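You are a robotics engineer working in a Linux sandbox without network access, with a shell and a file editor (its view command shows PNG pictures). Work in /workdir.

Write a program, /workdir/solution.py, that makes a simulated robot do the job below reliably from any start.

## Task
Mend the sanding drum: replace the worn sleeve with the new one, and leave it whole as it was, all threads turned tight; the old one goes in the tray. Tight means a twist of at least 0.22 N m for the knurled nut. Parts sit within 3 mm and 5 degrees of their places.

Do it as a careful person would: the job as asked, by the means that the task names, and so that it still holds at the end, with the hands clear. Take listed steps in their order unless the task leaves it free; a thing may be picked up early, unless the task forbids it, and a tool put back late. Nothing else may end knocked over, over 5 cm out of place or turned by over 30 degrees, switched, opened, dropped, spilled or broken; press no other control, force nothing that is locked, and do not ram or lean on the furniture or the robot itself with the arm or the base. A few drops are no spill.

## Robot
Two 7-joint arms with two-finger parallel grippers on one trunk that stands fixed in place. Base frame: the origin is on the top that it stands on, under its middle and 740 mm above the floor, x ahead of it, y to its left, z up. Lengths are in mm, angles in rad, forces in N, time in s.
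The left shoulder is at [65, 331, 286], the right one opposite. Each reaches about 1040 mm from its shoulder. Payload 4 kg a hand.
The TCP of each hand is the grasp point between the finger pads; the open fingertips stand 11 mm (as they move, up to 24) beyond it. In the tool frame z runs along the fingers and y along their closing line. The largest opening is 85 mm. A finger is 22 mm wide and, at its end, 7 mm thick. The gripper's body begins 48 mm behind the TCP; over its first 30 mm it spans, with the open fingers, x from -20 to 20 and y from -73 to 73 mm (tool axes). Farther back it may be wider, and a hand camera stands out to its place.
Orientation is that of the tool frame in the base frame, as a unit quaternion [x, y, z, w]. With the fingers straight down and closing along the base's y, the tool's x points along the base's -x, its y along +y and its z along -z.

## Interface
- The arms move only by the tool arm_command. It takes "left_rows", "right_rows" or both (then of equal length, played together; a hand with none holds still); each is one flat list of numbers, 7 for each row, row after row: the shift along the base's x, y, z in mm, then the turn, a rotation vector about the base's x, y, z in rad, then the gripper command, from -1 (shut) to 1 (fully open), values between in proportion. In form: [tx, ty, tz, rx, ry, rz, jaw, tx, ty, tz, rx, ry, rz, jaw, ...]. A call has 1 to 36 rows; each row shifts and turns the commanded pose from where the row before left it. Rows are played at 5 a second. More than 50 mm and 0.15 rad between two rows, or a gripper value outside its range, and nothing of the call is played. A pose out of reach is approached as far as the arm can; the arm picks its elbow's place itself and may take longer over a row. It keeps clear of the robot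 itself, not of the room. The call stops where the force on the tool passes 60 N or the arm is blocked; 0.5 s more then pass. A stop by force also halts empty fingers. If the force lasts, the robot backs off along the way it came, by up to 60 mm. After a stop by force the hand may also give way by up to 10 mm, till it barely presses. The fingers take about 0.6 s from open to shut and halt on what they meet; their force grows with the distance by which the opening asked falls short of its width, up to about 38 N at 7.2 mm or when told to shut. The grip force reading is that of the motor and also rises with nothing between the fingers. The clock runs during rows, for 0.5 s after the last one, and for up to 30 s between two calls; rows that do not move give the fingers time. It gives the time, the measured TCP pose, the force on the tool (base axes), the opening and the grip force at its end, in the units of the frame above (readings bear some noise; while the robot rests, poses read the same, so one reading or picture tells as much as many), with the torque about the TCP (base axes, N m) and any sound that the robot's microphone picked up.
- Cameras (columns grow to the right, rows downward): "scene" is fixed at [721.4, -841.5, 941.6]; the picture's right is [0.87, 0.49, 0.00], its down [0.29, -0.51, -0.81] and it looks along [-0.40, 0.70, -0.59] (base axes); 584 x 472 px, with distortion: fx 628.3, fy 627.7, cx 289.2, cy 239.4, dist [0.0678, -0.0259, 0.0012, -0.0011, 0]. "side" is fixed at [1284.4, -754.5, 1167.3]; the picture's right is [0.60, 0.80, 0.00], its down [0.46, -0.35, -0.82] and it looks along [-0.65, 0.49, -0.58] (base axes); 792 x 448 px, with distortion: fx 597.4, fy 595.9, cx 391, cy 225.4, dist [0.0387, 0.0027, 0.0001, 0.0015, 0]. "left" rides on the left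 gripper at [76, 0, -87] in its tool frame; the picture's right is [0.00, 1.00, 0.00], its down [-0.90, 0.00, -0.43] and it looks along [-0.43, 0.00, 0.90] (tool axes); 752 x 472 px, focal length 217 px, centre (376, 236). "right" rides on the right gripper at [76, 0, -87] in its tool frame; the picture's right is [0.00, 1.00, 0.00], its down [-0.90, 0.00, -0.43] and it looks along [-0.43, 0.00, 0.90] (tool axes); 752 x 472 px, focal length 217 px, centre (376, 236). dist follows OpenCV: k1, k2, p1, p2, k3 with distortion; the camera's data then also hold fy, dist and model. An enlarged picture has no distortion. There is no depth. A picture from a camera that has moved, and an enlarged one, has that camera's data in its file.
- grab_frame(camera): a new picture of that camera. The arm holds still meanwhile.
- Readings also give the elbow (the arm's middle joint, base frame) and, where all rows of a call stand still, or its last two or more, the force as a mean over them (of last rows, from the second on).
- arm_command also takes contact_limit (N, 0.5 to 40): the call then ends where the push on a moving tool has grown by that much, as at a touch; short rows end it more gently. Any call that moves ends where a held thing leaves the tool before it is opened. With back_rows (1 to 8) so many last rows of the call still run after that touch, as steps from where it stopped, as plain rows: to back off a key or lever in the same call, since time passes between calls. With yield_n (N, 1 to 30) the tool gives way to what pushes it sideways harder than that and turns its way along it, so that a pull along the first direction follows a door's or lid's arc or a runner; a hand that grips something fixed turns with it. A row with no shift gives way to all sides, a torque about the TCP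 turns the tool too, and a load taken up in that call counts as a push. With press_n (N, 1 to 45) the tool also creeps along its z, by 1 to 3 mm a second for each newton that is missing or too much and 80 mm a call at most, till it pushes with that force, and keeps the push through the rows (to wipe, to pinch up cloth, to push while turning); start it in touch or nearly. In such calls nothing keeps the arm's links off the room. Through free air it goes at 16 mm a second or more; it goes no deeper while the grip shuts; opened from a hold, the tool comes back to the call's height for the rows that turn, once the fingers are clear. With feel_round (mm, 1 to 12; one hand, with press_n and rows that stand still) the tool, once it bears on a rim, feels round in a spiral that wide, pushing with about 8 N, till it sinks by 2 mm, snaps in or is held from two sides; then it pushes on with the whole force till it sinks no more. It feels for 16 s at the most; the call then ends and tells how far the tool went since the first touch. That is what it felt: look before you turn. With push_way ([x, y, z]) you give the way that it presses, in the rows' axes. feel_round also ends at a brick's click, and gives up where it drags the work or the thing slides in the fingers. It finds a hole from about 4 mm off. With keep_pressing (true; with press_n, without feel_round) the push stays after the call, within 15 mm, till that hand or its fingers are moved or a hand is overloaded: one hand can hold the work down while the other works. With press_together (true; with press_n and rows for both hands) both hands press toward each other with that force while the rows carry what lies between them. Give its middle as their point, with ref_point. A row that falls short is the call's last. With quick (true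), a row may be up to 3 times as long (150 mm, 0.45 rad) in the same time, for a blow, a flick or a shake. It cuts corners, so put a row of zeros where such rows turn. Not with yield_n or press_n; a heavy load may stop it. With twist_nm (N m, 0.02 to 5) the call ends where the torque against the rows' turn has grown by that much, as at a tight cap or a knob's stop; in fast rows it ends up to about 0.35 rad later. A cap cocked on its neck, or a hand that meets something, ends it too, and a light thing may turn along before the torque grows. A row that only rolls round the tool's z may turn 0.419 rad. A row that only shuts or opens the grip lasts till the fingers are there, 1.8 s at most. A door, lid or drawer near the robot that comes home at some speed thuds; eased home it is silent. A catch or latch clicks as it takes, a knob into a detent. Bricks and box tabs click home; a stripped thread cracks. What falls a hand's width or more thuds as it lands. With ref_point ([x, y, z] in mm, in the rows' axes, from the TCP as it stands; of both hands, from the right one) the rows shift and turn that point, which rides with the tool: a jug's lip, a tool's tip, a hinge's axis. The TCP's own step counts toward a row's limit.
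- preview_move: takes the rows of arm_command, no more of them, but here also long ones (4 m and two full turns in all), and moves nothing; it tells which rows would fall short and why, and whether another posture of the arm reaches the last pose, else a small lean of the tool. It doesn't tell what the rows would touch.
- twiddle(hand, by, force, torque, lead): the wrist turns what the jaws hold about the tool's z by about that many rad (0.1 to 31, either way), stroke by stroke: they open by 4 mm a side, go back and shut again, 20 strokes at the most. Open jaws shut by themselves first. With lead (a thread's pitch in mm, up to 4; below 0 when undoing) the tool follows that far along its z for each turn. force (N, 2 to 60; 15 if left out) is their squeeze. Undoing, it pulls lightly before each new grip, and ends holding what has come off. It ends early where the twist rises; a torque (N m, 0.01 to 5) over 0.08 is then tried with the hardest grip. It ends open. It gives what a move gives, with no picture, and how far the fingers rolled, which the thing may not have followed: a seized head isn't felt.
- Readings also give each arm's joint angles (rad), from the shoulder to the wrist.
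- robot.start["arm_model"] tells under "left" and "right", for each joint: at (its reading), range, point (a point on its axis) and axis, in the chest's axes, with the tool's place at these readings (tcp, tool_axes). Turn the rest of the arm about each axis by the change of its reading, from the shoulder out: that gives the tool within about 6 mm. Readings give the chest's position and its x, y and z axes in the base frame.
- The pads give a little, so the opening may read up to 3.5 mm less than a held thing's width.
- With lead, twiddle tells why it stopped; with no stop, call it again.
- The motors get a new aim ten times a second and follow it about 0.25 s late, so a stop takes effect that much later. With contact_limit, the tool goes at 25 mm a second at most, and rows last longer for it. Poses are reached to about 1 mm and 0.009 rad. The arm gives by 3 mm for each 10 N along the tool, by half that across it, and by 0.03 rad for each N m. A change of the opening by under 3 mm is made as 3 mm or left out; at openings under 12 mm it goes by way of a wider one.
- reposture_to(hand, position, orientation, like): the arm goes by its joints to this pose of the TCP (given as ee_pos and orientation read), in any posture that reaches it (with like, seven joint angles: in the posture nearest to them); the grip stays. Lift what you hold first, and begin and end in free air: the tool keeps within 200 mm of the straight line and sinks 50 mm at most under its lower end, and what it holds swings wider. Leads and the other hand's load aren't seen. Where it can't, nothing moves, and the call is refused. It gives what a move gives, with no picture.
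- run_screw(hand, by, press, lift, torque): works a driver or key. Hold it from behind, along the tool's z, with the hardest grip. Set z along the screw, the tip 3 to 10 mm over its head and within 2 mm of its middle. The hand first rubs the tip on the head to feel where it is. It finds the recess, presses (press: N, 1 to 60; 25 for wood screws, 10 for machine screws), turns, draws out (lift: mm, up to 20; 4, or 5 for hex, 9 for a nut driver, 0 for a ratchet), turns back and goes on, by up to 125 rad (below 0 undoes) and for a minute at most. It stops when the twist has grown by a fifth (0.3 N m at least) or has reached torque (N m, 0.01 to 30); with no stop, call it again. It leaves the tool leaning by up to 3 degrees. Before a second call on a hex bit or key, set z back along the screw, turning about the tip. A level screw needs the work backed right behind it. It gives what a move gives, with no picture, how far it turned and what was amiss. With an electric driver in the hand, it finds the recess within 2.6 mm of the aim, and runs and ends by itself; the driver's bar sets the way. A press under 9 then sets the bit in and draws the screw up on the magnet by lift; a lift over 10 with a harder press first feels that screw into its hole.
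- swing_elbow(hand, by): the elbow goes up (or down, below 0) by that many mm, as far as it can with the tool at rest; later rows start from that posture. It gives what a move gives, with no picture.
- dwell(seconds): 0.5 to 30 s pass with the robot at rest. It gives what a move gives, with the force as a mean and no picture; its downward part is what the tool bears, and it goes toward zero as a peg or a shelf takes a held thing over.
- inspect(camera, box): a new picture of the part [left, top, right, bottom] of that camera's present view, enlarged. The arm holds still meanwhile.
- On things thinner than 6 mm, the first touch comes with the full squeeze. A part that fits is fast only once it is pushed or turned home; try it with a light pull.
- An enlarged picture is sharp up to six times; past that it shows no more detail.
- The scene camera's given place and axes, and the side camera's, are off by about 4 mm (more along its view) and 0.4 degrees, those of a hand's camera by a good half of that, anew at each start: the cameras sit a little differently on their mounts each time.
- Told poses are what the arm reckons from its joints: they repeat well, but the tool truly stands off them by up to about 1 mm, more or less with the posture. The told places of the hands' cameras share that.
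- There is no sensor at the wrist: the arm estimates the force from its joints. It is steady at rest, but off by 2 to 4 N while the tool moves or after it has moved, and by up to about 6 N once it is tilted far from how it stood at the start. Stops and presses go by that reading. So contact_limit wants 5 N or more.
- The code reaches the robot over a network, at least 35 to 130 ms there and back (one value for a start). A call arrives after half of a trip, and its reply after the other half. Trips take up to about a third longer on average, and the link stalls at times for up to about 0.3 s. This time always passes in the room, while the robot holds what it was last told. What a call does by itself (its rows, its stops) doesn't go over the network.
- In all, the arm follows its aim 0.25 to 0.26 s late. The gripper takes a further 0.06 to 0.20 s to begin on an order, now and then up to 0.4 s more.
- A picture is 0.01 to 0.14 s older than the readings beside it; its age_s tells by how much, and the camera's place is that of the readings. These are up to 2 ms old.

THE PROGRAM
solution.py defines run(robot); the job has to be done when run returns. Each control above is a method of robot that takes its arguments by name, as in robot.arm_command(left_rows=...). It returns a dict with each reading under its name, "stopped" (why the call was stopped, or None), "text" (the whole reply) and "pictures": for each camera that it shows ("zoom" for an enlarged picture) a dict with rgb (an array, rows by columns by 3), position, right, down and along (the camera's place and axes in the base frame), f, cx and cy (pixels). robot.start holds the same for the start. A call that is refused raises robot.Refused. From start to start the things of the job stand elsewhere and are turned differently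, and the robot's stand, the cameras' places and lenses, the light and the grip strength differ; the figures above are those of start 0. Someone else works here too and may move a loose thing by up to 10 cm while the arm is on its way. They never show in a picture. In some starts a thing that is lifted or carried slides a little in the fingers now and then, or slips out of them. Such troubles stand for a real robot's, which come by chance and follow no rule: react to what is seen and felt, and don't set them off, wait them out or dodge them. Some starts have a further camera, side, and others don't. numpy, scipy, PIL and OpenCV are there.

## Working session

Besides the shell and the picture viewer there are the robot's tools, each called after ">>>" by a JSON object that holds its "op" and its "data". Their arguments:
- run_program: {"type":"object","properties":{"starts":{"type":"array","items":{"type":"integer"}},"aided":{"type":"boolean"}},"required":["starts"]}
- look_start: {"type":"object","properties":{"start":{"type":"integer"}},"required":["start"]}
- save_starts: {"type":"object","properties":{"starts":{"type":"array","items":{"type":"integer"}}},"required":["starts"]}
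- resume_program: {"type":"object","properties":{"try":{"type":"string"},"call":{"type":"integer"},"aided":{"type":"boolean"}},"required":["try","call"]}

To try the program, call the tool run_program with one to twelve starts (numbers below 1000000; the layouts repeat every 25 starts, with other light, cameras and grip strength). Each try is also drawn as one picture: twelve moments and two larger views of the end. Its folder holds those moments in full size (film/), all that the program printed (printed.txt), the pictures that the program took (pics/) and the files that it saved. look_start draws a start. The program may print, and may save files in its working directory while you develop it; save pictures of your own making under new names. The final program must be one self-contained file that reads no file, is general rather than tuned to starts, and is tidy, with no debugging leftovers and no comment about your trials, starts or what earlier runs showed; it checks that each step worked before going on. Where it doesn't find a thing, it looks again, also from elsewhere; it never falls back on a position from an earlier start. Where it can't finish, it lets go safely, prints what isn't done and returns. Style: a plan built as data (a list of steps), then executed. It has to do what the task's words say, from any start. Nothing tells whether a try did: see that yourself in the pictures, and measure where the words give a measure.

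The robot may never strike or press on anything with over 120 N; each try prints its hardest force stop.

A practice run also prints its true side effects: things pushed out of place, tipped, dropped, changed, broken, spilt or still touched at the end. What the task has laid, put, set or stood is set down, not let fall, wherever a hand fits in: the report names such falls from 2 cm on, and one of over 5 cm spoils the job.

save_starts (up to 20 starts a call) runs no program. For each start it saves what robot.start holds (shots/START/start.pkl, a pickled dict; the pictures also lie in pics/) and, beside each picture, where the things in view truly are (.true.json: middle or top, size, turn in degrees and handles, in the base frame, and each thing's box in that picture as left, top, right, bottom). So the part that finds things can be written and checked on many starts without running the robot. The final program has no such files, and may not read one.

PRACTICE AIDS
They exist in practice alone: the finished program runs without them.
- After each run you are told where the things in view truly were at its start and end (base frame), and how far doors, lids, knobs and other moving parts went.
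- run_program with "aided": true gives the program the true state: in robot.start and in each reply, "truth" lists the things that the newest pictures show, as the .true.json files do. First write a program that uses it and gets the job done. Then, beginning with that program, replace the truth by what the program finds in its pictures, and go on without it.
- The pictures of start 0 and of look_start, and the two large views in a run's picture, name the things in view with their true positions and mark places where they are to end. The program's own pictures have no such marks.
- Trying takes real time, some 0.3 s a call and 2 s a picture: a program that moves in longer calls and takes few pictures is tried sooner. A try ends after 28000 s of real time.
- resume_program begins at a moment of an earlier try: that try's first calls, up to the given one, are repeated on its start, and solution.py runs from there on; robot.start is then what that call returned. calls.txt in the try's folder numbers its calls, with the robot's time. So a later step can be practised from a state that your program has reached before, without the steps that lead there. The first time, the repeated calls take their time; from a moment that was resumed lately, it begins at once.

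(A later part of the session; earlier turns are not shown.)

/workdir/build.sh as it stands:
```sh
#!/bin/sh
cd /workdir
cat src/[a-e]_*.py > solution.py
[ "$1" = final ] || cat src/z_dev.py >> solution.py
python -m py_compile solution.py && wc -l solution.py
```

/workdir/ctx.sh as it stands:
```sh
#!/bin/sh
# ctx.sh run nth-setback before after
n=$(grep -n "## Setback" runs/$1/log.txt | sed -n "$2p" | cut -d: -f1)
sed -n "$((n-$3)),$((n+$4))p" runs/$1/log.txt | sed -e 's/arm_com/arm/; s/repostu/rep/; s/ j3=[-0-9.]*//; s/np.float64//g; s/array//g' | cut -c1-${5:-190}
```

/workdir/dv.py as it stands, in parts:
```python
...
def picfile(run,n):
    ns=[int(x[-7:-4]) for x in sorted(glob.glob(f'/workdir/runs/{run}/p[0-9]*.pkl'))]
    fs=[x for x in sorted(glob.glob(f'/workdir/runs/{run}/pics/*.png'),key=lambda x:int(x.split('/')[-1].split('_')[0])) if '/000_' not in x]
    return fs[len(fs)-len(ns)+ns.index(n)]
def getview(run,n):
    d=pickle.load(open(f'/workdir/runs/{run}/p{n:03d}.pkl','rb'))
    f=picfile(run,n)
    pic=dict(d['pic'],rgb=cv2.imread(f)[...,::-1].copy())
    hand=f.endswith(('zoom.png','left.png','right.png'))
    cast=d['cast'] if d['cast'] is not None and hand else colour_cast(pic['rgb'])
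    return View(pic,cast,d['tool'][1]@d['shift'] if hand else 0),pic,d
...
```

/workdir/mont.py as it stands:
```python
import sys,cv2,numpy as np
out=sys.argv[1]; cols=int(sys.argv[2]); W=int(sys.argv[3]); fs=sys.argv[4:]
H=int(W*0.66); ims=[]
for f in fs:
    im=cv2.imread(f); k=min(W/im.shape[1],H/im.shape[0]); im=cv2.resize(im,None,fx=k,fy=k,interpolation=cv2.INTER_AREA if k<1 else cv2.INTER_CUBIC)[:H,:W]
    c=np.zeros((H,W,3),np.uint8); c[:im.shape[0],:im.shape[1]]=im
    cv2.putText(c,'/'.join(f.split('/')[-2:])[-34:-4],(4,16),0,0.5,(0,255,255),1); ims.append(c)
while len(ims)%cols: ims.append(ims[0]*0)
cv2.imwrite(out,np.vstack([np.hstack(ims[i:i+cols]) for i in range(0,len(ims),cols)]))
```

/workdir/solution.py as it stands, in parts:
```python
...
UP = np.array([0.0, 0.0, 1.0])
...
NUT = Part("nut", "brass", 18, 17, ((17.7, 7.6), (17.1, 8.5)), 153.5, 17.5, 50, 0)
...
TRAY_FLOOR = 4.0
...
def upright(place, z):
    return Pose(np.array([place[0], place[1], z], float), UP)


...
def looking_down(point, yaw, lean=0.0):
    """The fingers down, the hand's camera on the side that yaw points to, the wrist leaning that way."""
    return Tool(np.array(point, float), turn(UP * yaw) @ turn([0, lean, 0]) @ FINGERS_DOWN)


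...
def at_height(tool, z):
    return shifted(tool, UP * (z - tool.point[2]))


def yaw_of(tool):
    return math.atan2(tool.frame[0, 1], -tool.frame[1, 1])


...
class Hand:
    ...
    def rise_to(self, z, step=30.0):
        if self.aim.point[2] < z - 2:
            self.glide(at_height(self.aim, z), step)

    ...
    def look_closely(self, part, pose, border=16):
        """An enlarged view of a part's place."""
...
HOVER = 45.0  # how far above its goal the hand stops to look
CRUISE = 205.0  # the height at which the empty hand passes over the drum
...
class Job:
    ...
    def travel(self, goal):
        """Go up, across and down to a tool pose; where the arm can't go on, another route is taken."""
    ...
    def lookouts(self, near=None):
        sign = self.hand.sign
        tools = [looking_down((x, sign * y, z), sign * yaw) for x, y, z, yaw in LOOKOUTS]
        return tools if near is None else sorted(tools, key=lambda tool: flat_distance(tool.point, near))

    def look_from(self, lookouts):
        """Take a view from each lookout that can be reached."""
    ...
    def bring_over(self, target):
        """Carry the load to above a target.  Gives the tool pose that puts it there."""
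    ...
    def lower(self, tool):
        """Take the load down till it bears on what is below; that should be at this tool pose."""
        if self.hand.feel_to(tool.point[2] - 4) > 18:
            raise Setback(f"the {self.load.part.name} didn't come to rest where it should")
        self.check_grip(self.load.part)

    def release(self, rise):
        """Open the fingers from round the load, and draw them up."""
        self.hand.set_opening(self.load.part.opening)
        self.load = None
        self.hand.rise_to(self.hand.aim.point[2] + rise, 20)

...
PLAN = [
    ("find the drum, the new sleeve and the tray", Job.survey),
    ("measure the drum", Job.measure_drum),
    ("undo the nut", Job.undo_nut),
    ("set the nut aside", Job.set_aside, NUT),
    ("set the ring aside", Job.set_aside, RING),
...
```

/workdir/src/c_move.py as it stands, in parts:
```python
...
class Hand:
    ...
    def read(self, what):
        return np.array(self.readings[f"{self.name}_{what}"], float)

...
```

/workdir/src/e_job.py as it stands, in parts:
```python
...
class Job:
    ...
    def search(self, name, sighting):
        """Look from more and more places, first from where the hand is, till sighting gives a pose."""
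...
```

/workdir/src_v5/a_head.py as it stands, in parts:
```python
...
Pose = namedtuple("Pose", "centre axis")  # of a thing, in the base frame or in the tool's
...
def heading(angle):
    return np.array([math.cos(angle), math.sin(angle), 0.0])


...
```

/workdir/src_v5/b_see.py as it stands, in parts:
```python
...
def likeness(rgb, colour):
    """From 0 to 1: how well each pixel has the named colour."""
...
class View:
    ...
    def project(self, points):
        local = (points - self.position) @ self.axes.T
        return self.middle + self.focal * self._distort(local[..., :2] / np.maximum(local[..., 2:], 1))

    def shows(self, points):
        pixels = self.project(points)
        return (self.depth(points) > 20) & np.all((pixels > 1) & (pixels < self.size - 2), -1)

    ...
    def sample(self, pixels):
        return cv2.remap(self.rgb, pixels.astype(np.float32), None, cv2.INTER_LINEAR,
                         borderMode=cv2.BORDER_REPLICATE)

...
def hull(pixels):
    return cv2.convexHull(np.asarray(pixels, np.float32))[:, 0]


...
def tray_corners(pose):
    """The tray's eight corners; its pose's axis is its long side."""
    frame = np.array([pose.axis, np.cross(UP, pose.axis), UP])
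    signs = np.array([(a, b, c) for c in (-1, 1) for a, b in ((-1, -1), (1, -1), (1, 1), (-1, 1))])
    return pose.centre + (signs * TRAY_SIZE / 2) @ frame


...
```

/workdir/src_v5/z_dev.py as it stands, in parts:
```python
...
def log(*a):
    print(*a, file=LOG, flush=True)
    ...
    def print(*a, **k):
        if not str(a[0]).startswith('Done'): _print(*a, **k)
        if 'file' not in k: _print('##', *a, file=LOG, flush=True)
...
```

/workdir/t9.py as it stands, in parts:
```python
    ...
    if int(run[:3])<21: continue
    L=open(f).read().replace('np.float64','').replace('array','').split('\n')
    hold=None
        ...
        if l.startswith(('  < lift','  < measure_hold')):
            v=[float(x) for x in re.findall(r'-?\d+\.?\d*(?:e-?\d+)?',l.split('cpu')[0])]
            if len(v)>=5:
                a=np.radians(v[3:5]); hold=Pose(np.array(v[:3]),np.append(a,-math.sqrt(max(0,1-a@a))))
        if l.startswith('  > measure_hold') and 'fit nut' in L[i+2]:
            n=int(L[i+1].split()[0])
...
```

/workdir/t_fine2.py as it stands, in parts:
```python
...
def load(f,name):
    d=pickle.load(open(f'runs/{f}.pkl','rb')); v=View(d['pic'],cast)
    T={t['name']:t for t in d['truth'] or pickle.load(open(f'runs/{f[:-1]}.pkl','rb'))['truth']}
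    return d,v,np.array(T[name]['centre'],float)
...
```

View /workdir/m.png

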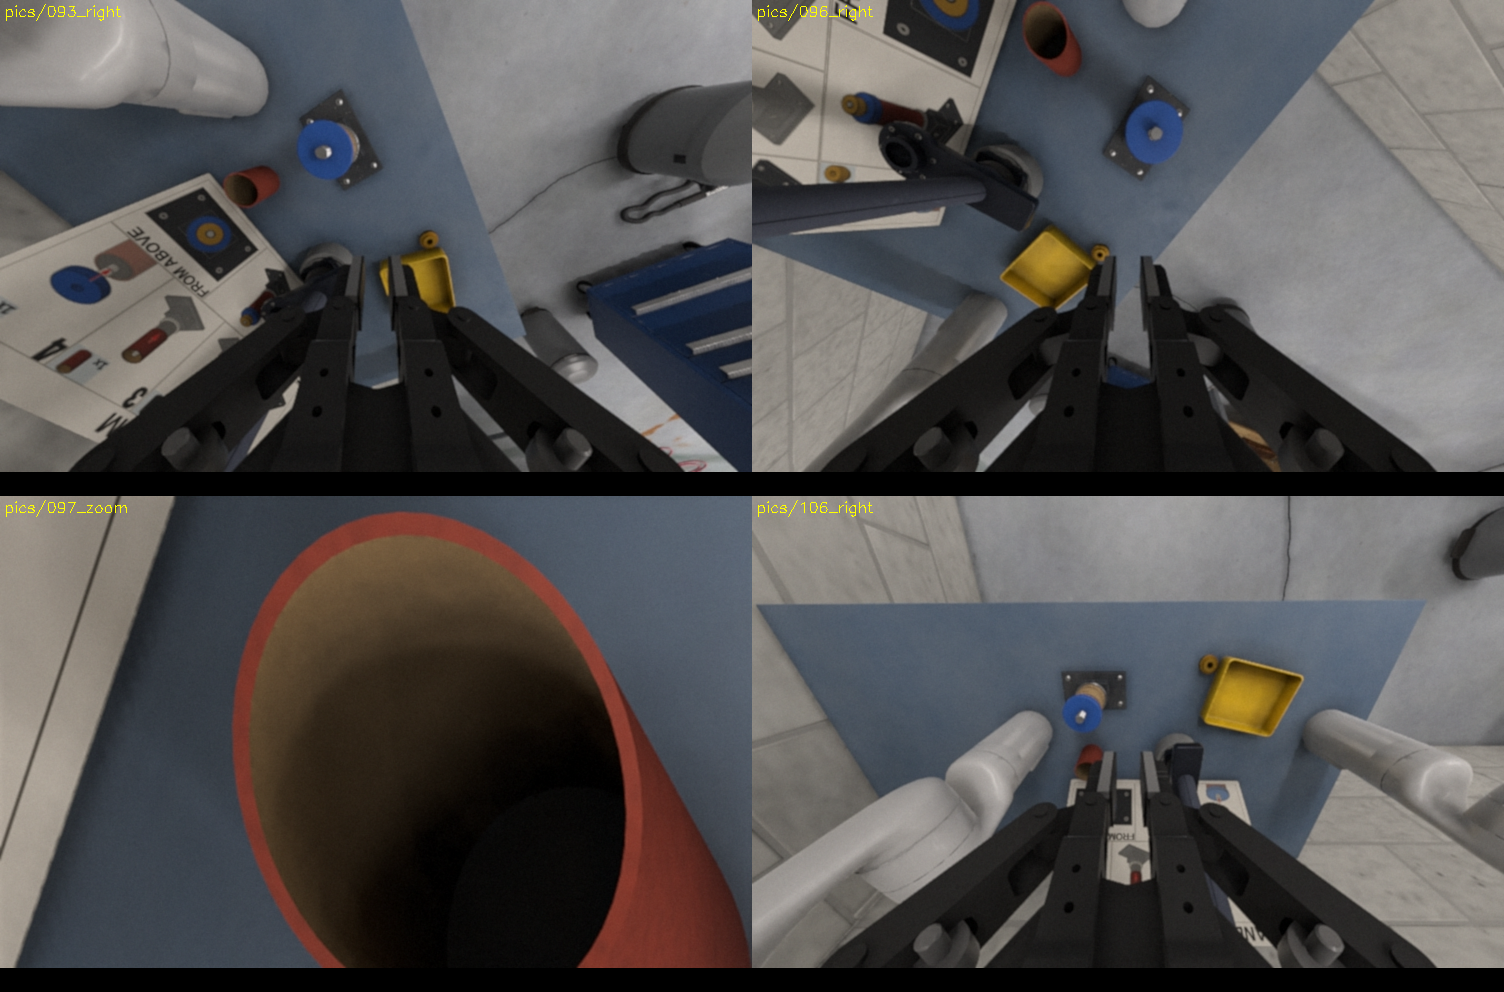

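```bash
cd /workdir && cat > t11.py <<'E'
exec(open('/workdir/dv.py').read())
import re
rows=[]
for f in sorted(glob.glob('runs/0[34]*/log.txt')):
    run=f.split('/')[1]
    if int(run[:3])<34: continue
    L=open(f).read().split('\n')
    ns=[int(l.split()[0]) for l in L if re.search(r'grab_frame (left|right)',l)]
    out=[]
    for n in ns:
        try: d=pickle.load(open(f'runs/{run}/p{n:03d}.pkl','rb'))
        except Exception: continue
        tr={t['name']:t for t in d['truth'] or [] if 'centre' in t}
        if 'knurled nut' not in tr or 'tray' not in tr or tr['knurled nut']['centre'][2]>25: continue
        v=getview(run,n)[0]
        c=np.array(tr['knurled nut']['centre']); t=tr['tray']
        ring=np.array([c+12*heading(a)+[0,0,8] for a in np.arange(12)*math.pi/6])
        if not v.shows(ring).all(): continue
        a=cv2.cvtColor(v.sample(v.project(ring)[None]),cv2.COLOR_RGB2HSV)[0]
        if np.median(likeness(v.sample(v.project(ring)[None]),'brass'))<0.5: continue
        m=np.zeros(v.rgb.shape[:2],np.uint8); cv2.fillConvexPoly(m,hull(v.project(tray_corners(Pose(np.array(t['centre']),heading(math.radians(t['yaw'])))))).astype(np.int32),1)
        m=cv2.erode(m,np.ones((5,5),np.uint8))>0
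        m&=likeness(v.rgb,'yellow')>0.5
        if m.sum()<500: continue
        h=cv2.cvtColor(v.rgb,cv2.COLOR_RGB2HSV)[m]
        out.append(np.r_[np.median(a,0),np.percentile(h[:,0],[3,50,97]),np.median(h[:,1:],0)])
    if out: rows.append(np.median(out,0)); 
rows=np.array(rows)
print(len(rows),'nut h s v | tray h3 h50 h97 s v')
print(np.percentile(rows,[0,5,50,95,100],axis=0))
print('diff',np.percentile(rows[:,4]-rows[:,0],[0,5,50,95,100]))
run='040_start111'; ims=[]
for n in (71,73,82):
    v=getview(run,n)[0]; p=v.project(np.array([170,-90,10.])).astype(int)
    rgb=v.rgb[max(0,p[1]-60):p[1]+60,p[0]-70:p[0]+70]
    h=cv2.cvtColor(rgb,cv2.COLOR_RGB2HSV)[...,0]
    hm=cv2.applyColorMap(np.clip((h-32)*255/22,0,255).astype(np.uint8),cv2.COLORMAP_JET)*(likeness(rgb,'brass')>0.5)[...,None]
    ims.append(np.vstack([np.clip(rgb[...,::-1]*255,0,255).astype(np.uint8),hm.astype(np.uint8)]))
cv2.imwrite('m.png',cv2.resize(np.hstack(ims),None,fx=3.4,fy=3.4,interpolation=cv2.INTER_NEAREST))
E
python t11.py
```

```text
72 nut h s v | tray h3 h50 h97 s v
[[37.69  0.59  0.32 38.74 41.83 44.63  0.69  0.28]
 [39.48  0.71  0.35 38.83 41.92 44.89  0.72  0.33]
 [40.08  0.76  0.43 39.19 42.76 45.53  0.79  0.46]
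 [42.37  0.79  0.76 39.92 43.6  47.18  0.83  0.65]
 [43.69  0.81  0.9  40.55 43.87 48.38  0.84  0.72]]
diff [-0.63  0.49  2.32  3.98  5.46]
```

View /workdir/m.png

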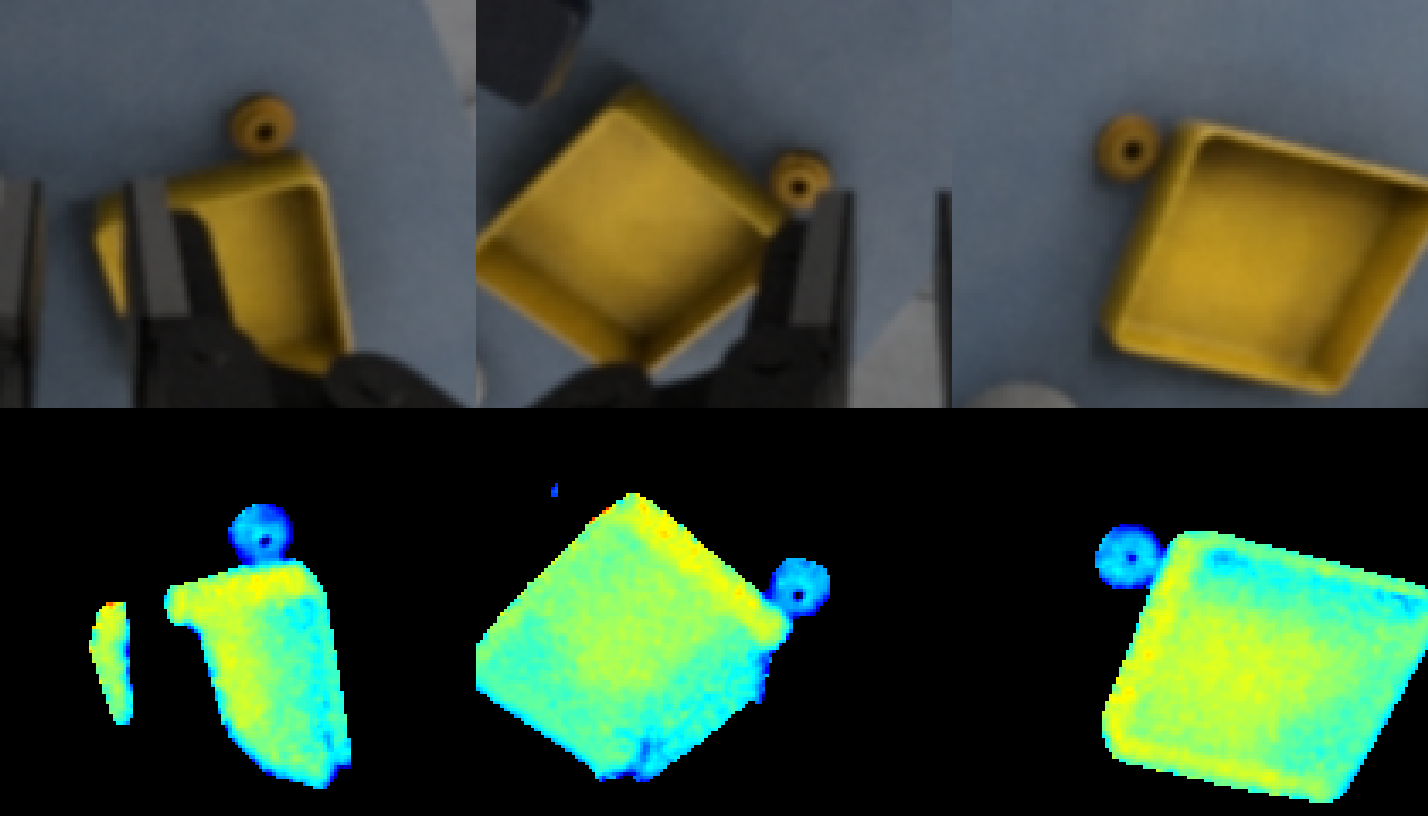

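```bash
cd /workdir && cat > dev_tray.py <<'E'


def dev_place(self):
    hand = self.hand
    a, b = self.tray.axis, np.cross(UP, self.tray.axis)
    k = int(abs(self.robot.start['left_ee_pos'][0]) * 10) % 3
    off = [0 * a, 42 * a + 20 * b, -35 * b][k]
    target = upright(self.tray.centre + off, TRAY_FLOOR + 8.5)
    self.lower(self.bring_over(target))
    self.release(HOVER)
    log('## PLACED', target.centre)
    hand.look_closely(NUT, target)
    hand.rise_to(CRUISE)
    self.travel(looking_down(0.6 * self.drum + 0.4 * self.tray.centre + 205 * UP, self.drum_yaw))
    here = hand.aim
    near = [looking_down(at_height(here, 300).point, yaw_of(here) + side) for side in (0, 1.1, -1.1)]
    for view in self.look_from(near + self.lookouts(here.point)[:3]):
        with contextlib.suppress(Setback):
            hand.look_closely(NUT, target)
PLAN[3:] = [("dev", dev_place)]
ATTEMPTS = 2
E
./build.sh && cat dev_tray.py >> solution.py; head -8 runs/040_start105/log.txt | cut -c1-170
```

```text
1628 solution.py
   ! reposture_to was refused: it found no way there; nothing moved
   2 t=2.6 repostu l p=[443.7 192.4 671.6] yaw=133 tilt=40.4 w=85.2 g=0.1 F=[2.8, 1.9, 1.8] Tz=-0.36 j3=0.3  
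   3 t=5.1 repostu l p=[121.8 125.5 961.2] yaw=102 tilt=82.5 w=85.2 g=0.1 F=[1.1, -0.7, 0.9] Tz=-0.12 j3=0.0  
   4 t=6.0 arm_com r p=[373.4  44.6 399.7] yaw=180 tilt=0.2 w=85.2 g=0.1 F=[-0.5, -0.2, -0.5] Tz=-0.03 j3=-0.0  
   5 t=16.6 repostu r p=[168.9 -60.3 359.7] yaw=0 tilt=0.0 w=85.2 g=0.0 F=[-0.3, 0.9, -0.2] Tz=0.0 j3=-0.1  
   6 t=17.5 repostu r p=[170.4 -59.7 359.9] yaw=0 tilt=0.0 w=85.2 g=0.0 F=[-0.2, 0.7, -0.3] Tz=0.0 j3=-0.1  
   7 grab_frame right [('new sleeve', [17.0, 201.0, 37.0], 0, ''), ('guide ring', [100.0, 130.0, 139.0], 0, ''), ('knurled nut', [100.0, 130.0, 153.0], 0, 90.0), ('worn s
   8 t=18.9 repostu r p=[180.1  25.4 360.1] yaw=0 tilt=0.2 w=85.2 g=0.0 F=[0.0, -0.7, -0.9] Tz=0.02 j3=-0.0  
```

>>> {"op": "run_program", "data": {"starts": [96,97,98,101,102,103,104,106,107,110], "aided": true}}

```text
start 96: the program ran to its end; ended at 196 s after 102 calls; force stops 0; side effects: none; picture: runs/041_start96/film.png
truly, at the start (base frame, mm): new sleeve middle [192.0, 346.0, 37.0], turned -20.0 degrees; guide ring middle [150.0, 180.0, 139.0], turned 90.0 degrees; knurled nut middle [150.0, 180.0, 153.0], turned 90.0 degrees; worn sleeve middle [150.0, 180.0, 95.0], turned 90.0 degrees; tray top [140.0, -90.0, 4.0], turned 90.0 degrees
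truly, at the end (base frame, mm): new sleeve middle [192.0, 346.0, 37.0], turned -20.0 degrees; guide ring middle [150.0, 180.0, 139.0], turned 90.0 degrees; knurled nut middle [177.0, -84.0, 13.0], turned 47.0 degrees; worn sleeve middle [150.0, 180.0, 95.0], turned 90.0 degrees; tray top [140.0, -90.0, 4.0], turned 90.0 degrees; tray middle [140.0, -90.0, 20.0], turned 90.0 degrees

start 97: the program ran to its end; ended at 171 s after 77 calls; force stops 0; side effects: none; picture: runs/041_start97/film.png
truly, at the start (base frame, mm): new sleeve middle [183.0, 301.0, 37.0], turned -15.0 degrees; guide ring middle [100.0, 130.0, 139.0], turned 90.0 degrees; knurled nut middle [100.0, 130.0, 153.0], turned 90.0 degrees; worn sleeve middle [100.0, 130.0, 95.0], turned 90.0 degrees; tray top [90.0, -140.0, 4.0], turned 90.0 degrees
truly, at the end (base frame, mm): new sleeve middle [183.0, 301.0, 37.0], turned -15.0 degrees; guide ring middle [100.0, 130.0, 139.0], turned 90.0 degrees; knurled nut middle [161.0, 19.0, 9.0], turned 13.0 degrees; worn sleeve middle [100.0, 130.0, 95.0], turned 90.0 degrees; tray top [90.0, -140.0, 4.0], turned 90.0 degrees; tray middle [90.0, -140.0, 20.0], turned 90.0 degrees; leaflet middle [-212.0, 121.0, 133.0], turned 83.0 degrees
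Setback while trying to dev: the place for the nut can't be reached.
Setback while trying to dev: the place for the nut can't be reached.
Not done: dev.

start 98: the program ran to its end; ended at 158 s after 75 calls; force stops 0; side effects: none; picture: runs/041_start98/film.png
truly, at the start (base frame, mm): new sleeve middle [155.0, 30.0, 37.0], turned 105.0 degrees; guide ring middle [100.0, 130.0, 139.0], turned 90.0 degrees; knurled nut middle [100.0, 130.0, 153.0], turned 90.0 degrees; worn sleeve middle [100.0, 130.0, 95.0], turned 90.0 degrees; tray top [90.0, -140.0, 4.0], turned 90.0 degrees
truly, at the end (base frame, mm): new sleeve middle [155.0, 30.0, 37.0], turned 105.0 degrees; guide ring middle [100.0, 130.0, 139.0], turned 90.0 degrees; knurled nut middle [181.0, 240.0, 9.0], turned 75.0 degrees; worn sleeve middle [100.0, 130.0, 95.0], turned 90.0 degrees; tray top [90.0, -140.0, 4.0], turned 90.0 degrees; leaflet middle [-179.0, 210.0, 133.0], turned 83.0 degrees; tray middle [90.0, -140.0, 20.0], turned 90.0 degrees
Setback while trying to dev: the place for the nut can't be reached.
Setback while trying to dev: the place for the nut can't be reached.
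Not done: dev.

start 101: the program ran to its end; ended at 197 s after 102 calls; force stops 0; side effects: none; picture: runs/041_start101/film.png
truly, at the start (base frame, mm): new sleeve middle [225.0, 420.0, 37.0], turned -23.0 degrees; guide ring middle [150.0, 180.0, 139.0], turned 90.0 degrees; knurled nut middle [150.0, 180.0, 153.0], turned 90.0 degrees; worn sleeve middle [150.0, 180.0, 95.0], turned 90.0 degrees; tray top [140.0, -90.0, 4.0], turned 90.0 degrees
truly, at the end (base frame, mm): new sleeve middle [225.0, 420.0, 37.0], turned -23.0 degrees; guide ring middle [150.0, 180.0, 139.0], turned 90.0 degrees; knurled nut middle [174.0, -84.0, 13.0], turned 58.0 degrees; worn sleeve middle [150.0, 180.0, 95.0], turned 90.0 degrees; tray top [140.0, -90.0, 4.0], turned 90.0 degrees; tray middle [140.0, -90.0, 20.0], turned 90.0 degrees

start 102: the program ran to its end; ended at 171 s after 83 calls; force stops 0; side effects: none; picture: runs/041_start102/film.png
truly, at the start (base frame, mm): new sleeve middle [236.0, 287.0, 37.0], turned -65.0 degrees; guide ring middle [150.0, 180.0, 139.0], turned 90.0 degrees; knurled nut middle [150.0, 180.0, 153.0], turned 90.0 degrees; worn sleeve middle [150.0, 180.0, 95.0], turned 90.0 degrees; tray top [140.0, -90.0, 4.0], turned 90.0 degrees
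truly, at the end (base frame, mm): new sleeve middle [236.0, 287.0, 37.0], turned -65.0 degrees; guide ring middle [150.0, 180.0, 139.0], turned 90.0 degrees; knurled nut middle [146.0, 161.0, 162.0], turned 178.0 degrees; worn sleeve middle [150.0, 180.0, 95.0], turned 90.0 degrees; tray top [140.0, -90.0, 4.0], turned 90.0 degrees; tray middle [140.0, -90.0, 20.0], turned 90.0 degrees; leaflet middle [-190.0, 241.0, 133.0], turned 84.0 degrees
Setback while trying to undo the nut: the nut is not in the fingers.
Setback while trying to undo the nut: the nut is not where it was expected.
Not done: undo the nut; dev.

start 103: the program ran to its end; ended at 159 s after 74 calls; force stops 0; side effects: none; picture: runs/041_start103/film.png
truly, at the start (base frame, mm): new sleeve middle [194.0, -428.0, 37.0], turned -174.0 degrees; guide ring middle [100.0, -130.0, 139.0], turned -90.0 degrees; knurled nut middle [100.0, -130.0, 153.0], turned -90.0 degrees; worn sleeve middle [100.0, -130.0, 95.0], turned -90.0 degrees; tray top [110.0, 140.0, 4.0], turned -90.0 degrees; leaflet middle [350.0, -245.0, 133.0], turned -87.0 degrees
truly, at the end (base frame, mm): new sleeve middle [194.0, -428.0, 37.0], turned -174.0 degrees; guide ring middle [100.0, -130.0, 139.0], turned -90.0 degrees; knurled nut middle [181.0, -20.0, 9.0], turned -2.0 degrees; worn sleeve middle [100.0, -130.0, 95.0], turned -90.0 degrees; tray top [110.0, 140.0, 4.0], turned -90.0 degrees; tray middle [110.0, 140.0, 20.0], turned -90.0 degrees; leaflet middle [350.0, -245.0, 133.0], turned -87.0 degrees
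Setback while trying to dev: the place for the nut can't be reached.
Setback while trying to dev: the place for the nut can't be reached.
Not done: dev.

start 104: the program ran to its end; ended at 194 s after 101 calls; force stops 0; side effects: none; picture: runs/041_start104/film.png
truly, at the start (base frame, mm): new sleeve middle [227.0, 336.0, 37.0], turned -130.0 degrees; guide ring middle [150.0, 180.0, 139.0], turned 90.0 degrees; knurled nut middle [150.0, 180.0, 153.0], turned 90.0 degrees; worn sleeve middle [150.0, 180.0, 95.0], turned 90.0 degrees; tray top [140.0, -90.0, 4.0], turned 90.0 degrees
truly, at the end (base frame, mm): new sleeve middle [227.0, 336.0, 37.0], turned -130.0 degrees; guide ring middle [150.0, 180.0, 139.0], turned 90.0 degrees; knurled nut middle [121.0, -42.0, 13.0], turned 112.0 degrees; worn sleeve middle [150.0, 180.0, 95.0], turned 90.0 degrees; tray top [140.0, -89.0, 4.0], turned 90.0 degrees; tray middle [140.0, -89.0, 20.0], turned 90.0 degrees

start 106: the program ran to its end; ended at 162 s after 77 calls; force stops 0; side effects: none; picture: runs/041_start106/film.png
truly, at the start (base frame, mm): new sleeve middle [167.0, 271.0, 37.0], turned -147.0 degrees; guide ring middle [100.0, 130.0, 139.0], turned 90.0 degrees; knurled nut middle [100.0, 130.0, 153.0], turned 90.0 degrees; worn sleeve middle [100.0, 130.0, 95.0], turned 90.0 degrees; tray top [90.0, -140.0, 4.0], turned 90.0 degrees
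truly, at the end (base frame, mm): new sleeve middle [167.0, 271.0, 37.0], turned -147.0 degrees; guide ring middle [100.0, 130.0, 139.0], turned 90.0 degrees; knurled nut middle [159.0, 20.0, 9.0], turned 13.0 degrees; worn sleeve middle [100.0, 130.0, 95.0], turned 90.0 degrees; tray top [90.0, -140.0, 4.0], turned 90.0 degrees; tray middle [90.0, -140.0, 20.0], turned 90.0 degrees; leaflet middle [-184.0, 145.0, 133.0], turned 88.0 degrees
Setback while trying to dev: the place for the nut can't be reached.
Setback while trying to dev: the place for the nut can't be reached.
Not done: dev.

start 107: the program ran to its end; ended at 161 s after 76 calls; force stops 0; side effects: none; picture: runs/041_start107/film.png
truly, at the start (base frame, mm): new sleeve middle [174.0, 213.0, 37.0], turned 0.0 degrees; guide ring middle [100.0, 80.0, 139.0], turned 90.0 degrees; knurled nut middle [100.0, 80.0, 153.0], turned 90.0 degrees; worn sleeve middle [100.0, 80.0, 95.0], turned 90.0 degrees; tray top [90.0, -190.0, 4.0], turned 90.0 degrees
truly, at the end (base frame, mm): new sleeve middle [174.0, 213.0, 37.0], turned 0.0 degrees; guide ring middle [100.0, 80.0, 139.0], turned 90.0 degrees; knurled nut middle [19.0, 181.0, 9.0], turned 58.0 degrees; worn sleeve middle [100.0, 80.0, 95.0], turned 90.0 degrees; tray top [90.0, -190.0, 4.0], turned 90.0 degrees; leaflet middle [-278.0, 170.0, 133.0], turned 99.0 degrees; tray middle [90.0, -190.0, 20.0], turned 90.0 degrees
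Setback while trying to dev: the place for the nut can't be reached.
Setback while trying to dev: the place for the nut can't be reached.
Not done: dev.

start 110: the program ran to its end; ended at 154 s after 74 calls; force stops 0; side effects: none; picture: runs/041_start110/film.png
truly, at the start (base frame, mm): new sleeve middle [189.0, -306.0, 37.0], turned -60.0 degrees; guide ring middle [100.0, -130.0, 139.0], turned -90.0 degrees; knurled nut middle [100.0, -130.0, 153.0], turned -90.0 degrees; worn sleeve middle [100.0, -130.0, 95.0], turned -90.0 degrees; tray top [110.0, 140.0, 4.0], turned -90.0 degrees; leaflet middle [351.0, -248.0, 133.0], turned -92.0 degrees
truly, at the end (base frame, mm): new sleeve middle [189.0, -306.0, 37.0], turned -60.0 degrees; guide ring middle [100.0, -130.0, 139.0], turned -90.0 degrees; knurled nut middle [180.0, -20.0, 9.0], turned -98.0 degrees; worn sleeve middle [100.0, -130.0, 95.0], turned -90.0 degrees; tray top [110.0, 140.0, 4.0], turned -90.0 degrees; tray middle [110.0, 140.0, 20.0], turned -90.0 degrees; leaflet middle [351.0, -248.0, 133.0], turned -92.0 degrees
Setback while trying to dev: the place for the nut can't be reached.
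Setback while trying to dev: the place for the nut can't be reached.
Not done: dev.
```

```bash
cd /workdir && ./ctx.sh 041_start102 1 14 50 175
```

```text
  62 t=138.1 arm r p=[150.8 181.1 181.5] yaw=57 tilt=0.7 w=36.1 g=31.7 F=[1.0, 4.7, 0.7] Tz=0.06  
  63 t=139.4 arm r p=[150.8 181.1 181.6] yaw=57 tilt=0.7 w=36.1 g=31.8 F=[0.4, 3.5, 0.8] Tz=0.1 {'contact_limit': 7} ["stopped in row 4 (right hand): the force on the tool cha
  64 t=142.4 arm r p=[150.5 179.5 180.7] yaw=-57 tilt=0.0 w=49.9 g=0.0 F=[-0.4, 0.2, -0.6] Tz=-0.02  
  65 inspect right [('knurled nut', [150.0, 180.0, 164.0], 0, -5.0)]
        fit nut: [150.28 178.96 162.83] d=[-0.18 -0.14 -0.71] tilt=[ 0. -0.] share=0.90
  66 t=145.4 arm r p=[150.6 180.5 181.4] yaw=58 tilt=0.3 w=35.6 g=31.3 F=[-0.8, 3.3, 1.5] Tz=0.05  
  67 t=148.0 arm r p=[150.  179.4 180.6] yaw=-57 tilt=0.3 w=50.4 g=0.0 F=[1.0, 0.2, 0.1] Tz=-0.05  
  68 t=150.8 arm r p=[150.2 180.2 181.3] yaw=58 tilt=0.3 w=34.8 g=31.8 F=[0.4, 4.4, 1.2] Tz=0.07  
  69 t=152.2 arm r p=[150.4 178.4 188.7] yaw=57 tilt=0.1 w=34.8 g=31.7 F=[-1.0, 0.5, -0.1] Tz=0.02 {'contact_limit': 7} 
  > lift nut
  70 inspect right [('knurled nut', [150.0, 178.0, 172.0], 0, -135.0)]
        fit nut: [150.25 176.39 170.95] d=[-0.12 -1.99 -0.25] tilt=[1.54 1.45] share=0.93
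        fit nut's bore: [150.43 176.77 171.63] d=[0.18 0.37 0.68] tilt=[0.86 0.77] share=1.00
  71 t=153.4 arm r p=[150.3 178.4 205.2] yaw=57 tilt=0.1 w=35.2 g=0.0 F=[1.5, -0.6, -0.4] Tz=0.07  
## Setback while trying to undo the nut: the nut is not in the fingers.
  > recover
  72 t=154.8 arm r p=[150.2 178.6 204.9] yaw=57 tilt=0.1 w=49.3 g=0.1 F=[-0.2, 0.4, -0.4] Tz=0.03  
  > whereabouts nut
  74 t=156.3 arm r p=[150.3 178.9 300.5] yaw=57 tilt=0.1 w=49.3 g=0.1 F=[0.9, 1.5, 0.0] Tz=-0.1  
  75 grab_frame right [('knurled nut', [146.0, 161.0, 162.0], 90, 178.0)]
  76 t=161.0 rep r p=[150.4 179.1 300. ] yaw=120 tilt=0.3 w=49.3 g=0.1 F=[0.6, -0.4, -1.0] Tz=0.0  
  77 grab_frame right 
        spot brass in 2: [-268.79   75.21    8.5 ] [0. 0. 1.] score=0.00
        spot brass in 2: [-265.88   77.56   18.  ] [-0.85  0.53  0.  ] score=0.00
        spot brass in 2: [146.41 154.08 153.5 ] [0. 0. 1.] score=0.70
        spot brass in 2: [146.65 158.5  162.5 ] [0. 0. 1.] score=0.65
        spot brass in 2: [146.86 162.42 171.5 ] [0. 0. 1.] score=0.58
  78 inspect right 
        fit nut: [146.97 160.82 153.5 ] d=[ 0.57  6.74 -0.  ] tilt=[-0. -0.] share=0.28
        fit nut: [147.27 160.13 160.51] d=[0.86 6.05 7.01] tilt=[ -6.28 -34.61] share=0.64
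  79 inspect right 
        fit nut: [146.38 164.51 162.12] d=[-0.27  6.02 -0.38] tilt=[-0. -0.] share=0.30
        fit nut: [146.67 162.38 165.75] d=[0.03 3.88 3.25] tilt=[ -5.63 -35.15] share=0.72
  80 t=165.7 rep r p=[150.5 179.3 272.5] yaw=60 tilt=0.1 w=49.3 g=0.1 F=[0.1, 0.5, 1.3] Tz=0.1  
  81 t=169.5 rep r p=[150.5 179.2 245.7] yaw=0 tilt=0.2 w=49.3 g=0.0 F=[0.7, 0.3, 0.1] Tz=0.13  
  82 inspect right 
        fit nut: [145.16 164.95 164.72] d=[-1.51  2.57 -1.02] tilt=[ -5.63 -35.15] share=0.27
        fit nut: [142.95 164.71 166.93] d=[-3.72  2.33  1.19] tilt=[  7.68 -45.72] share=0.50
## Setback while trying to undo the nut: the nut is not where it was expected.
  > recover
  83 t=170.9 arm r p=[150.5 179.2 245.8] yaw=0 tilt=0.3 w=63.1 g=0.2 F=[0.6, 0.2, 0.1] Tz=0.13  
## Not done: undo the nut; dev.
drum [150.46 179.1    0.  ] yaw 0.0 cam [1.64 1.38 1.24]
```

```bash
cd /workdir && cat > t12.py <<'E'
exec(open('/workdir/dv.py').read())
import re
fs=[]
for run in ('041_start96','041_start101','041_start104'):
    L=open(f'runs/{run}/log.txt').read().split('## PLACED')[1].split('\n')
    ns=[(int(l.split()[0]),l.split()[1]) for l in L if re.search(r'grab_frame|inspect',l)]
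    print(run,ns)
    fs+=[picfile(run,n) for n,k in ns[:1]+ns[1:3]+ns[6:7]+ns[10:11]]
os.system('python mont.py m.png 5 380 '+' '.join(fs))
E
python t12.py
```

```text
041_start96 [(77, 'inspect'), (83, 'grab_frame'), (84, 'inspect'), (86, 'grab_frame'), (87, 'inspect'), (90, 'grab_frame'), (91, 'inspect'), (94, 'grab_frame'), (95, 'inspect'), (97, 'grab_frame'), (98, 'inspect'), (101, 'grab_frame'), (102, 'inspect')]
041_start101 [(76, 'inspect'), (82, 'grab_frame'), (83, 'inspect'), (85, 'grab_frame'), (86, 'inspect'), (89, 'grab_frame'), (90, 'inspect'), (93, 'grab_frame'), (94, 'inspect'), (97, 'grab_frame'), (98, 'inspect'), (101, 'grab_frame'), (102, 'inspect')]
041_start104 [(77, 'inspect'), (82, 'grab_frame'), (83, 'inspect'), (85, 'grab_frame'), (86, 'inspect'), (89, 'grab_frame'), (90, 'inspect'), (93, 'grab_frame'), (94, 'inspect'), (96, 'grab_frame'), (97, 'inspect'), (100, 'grab_frame'), (101, 'inspect')]
```

View /workdir/m.png

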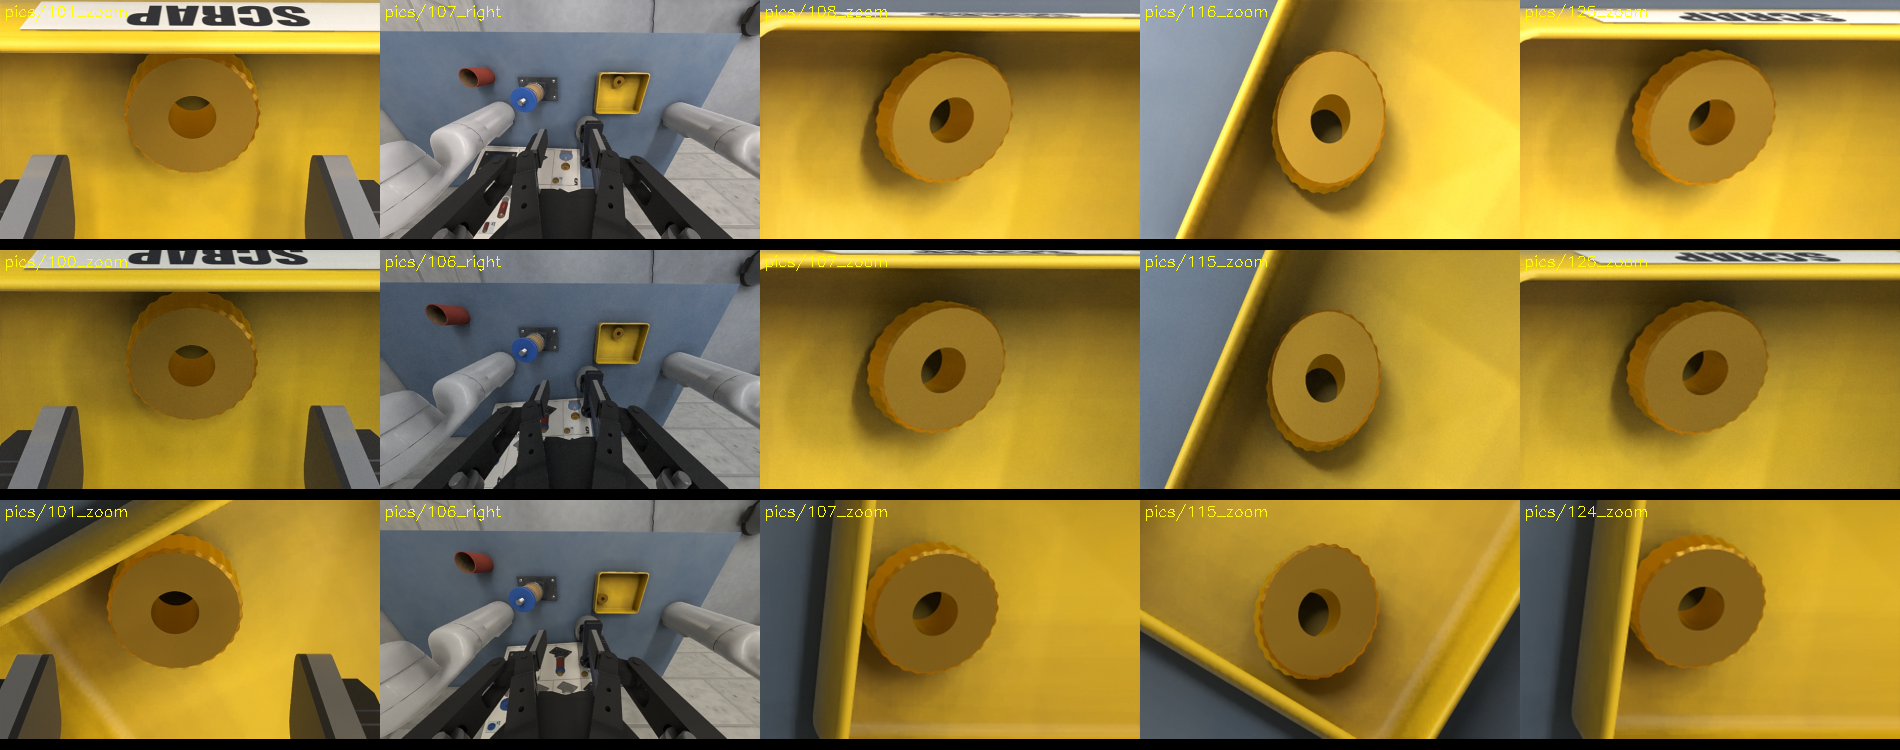

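```bash
cd /workdir && cat > t13.py <<'E'
exec(open('/workdir/dv.py').read())
import re
cases=[]
for f in sorted(glob.glob('runs/0[34]*/log.txt')):
    run=f.split('/')[1]
    if int(run[:3])<34 or not os.path.isdir(f'runs/{run}/pics'): continue
    L=open(f).read().replace('np.float64','').replace('array','').split('\n')
    placed=False
    for i,l in enumerate(L[:-1]):
        placed|='PLACED' in l
        if ' inspect ' in l and ('fit nut:' in L[i+1] or placed):
            n=int(l.split()[0]); d=pickle.load(open(f'runs/{run}/p{n:03d}.pkl','rb'))
            tr=[t for t in d['truth'] or [] if 'nut' in t['name']]
            if not tr: continue
            tr=tr[0]; c=np.array(tr['centre'])
            if placed: guess=c*[1,1,0]+[3,-2,12.5]; kind='tray'
            else:
                v=[float(x) for x in re.findall(r'-?\d+\.?\d*(?:e-?\d+)?',L[i+1])]
                guess=np.array(v[:3])-v[3:6]
                kind='hand' if L[i-1].startswith(('  > lift','  > measure_hold')) else 'thread' if c[2]>100 else 'bench'
            if np.linalg.norm(guess-c)>12: kind='false'
            elif tr['tilt']>170: kind+='_flip'
            elif tr['tilt']>3: continue
            cases.append((run,n,kind,guess,c))
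pickle.dump(cases,open('v/nutcases.pkl','wb'))
import collections; print(collections.Counter(c[2] for c in cases))
E
python t13.py; df -h . | tail -1
```

```text
Counter({'thread': 925, 'hand': 230, 'bench': 160, 'false': 50, 'tray': 21, 'bench_flip': 5, 'hand_flip': 1})
/dev/vda        252G  6.1G   76G   8% /
```

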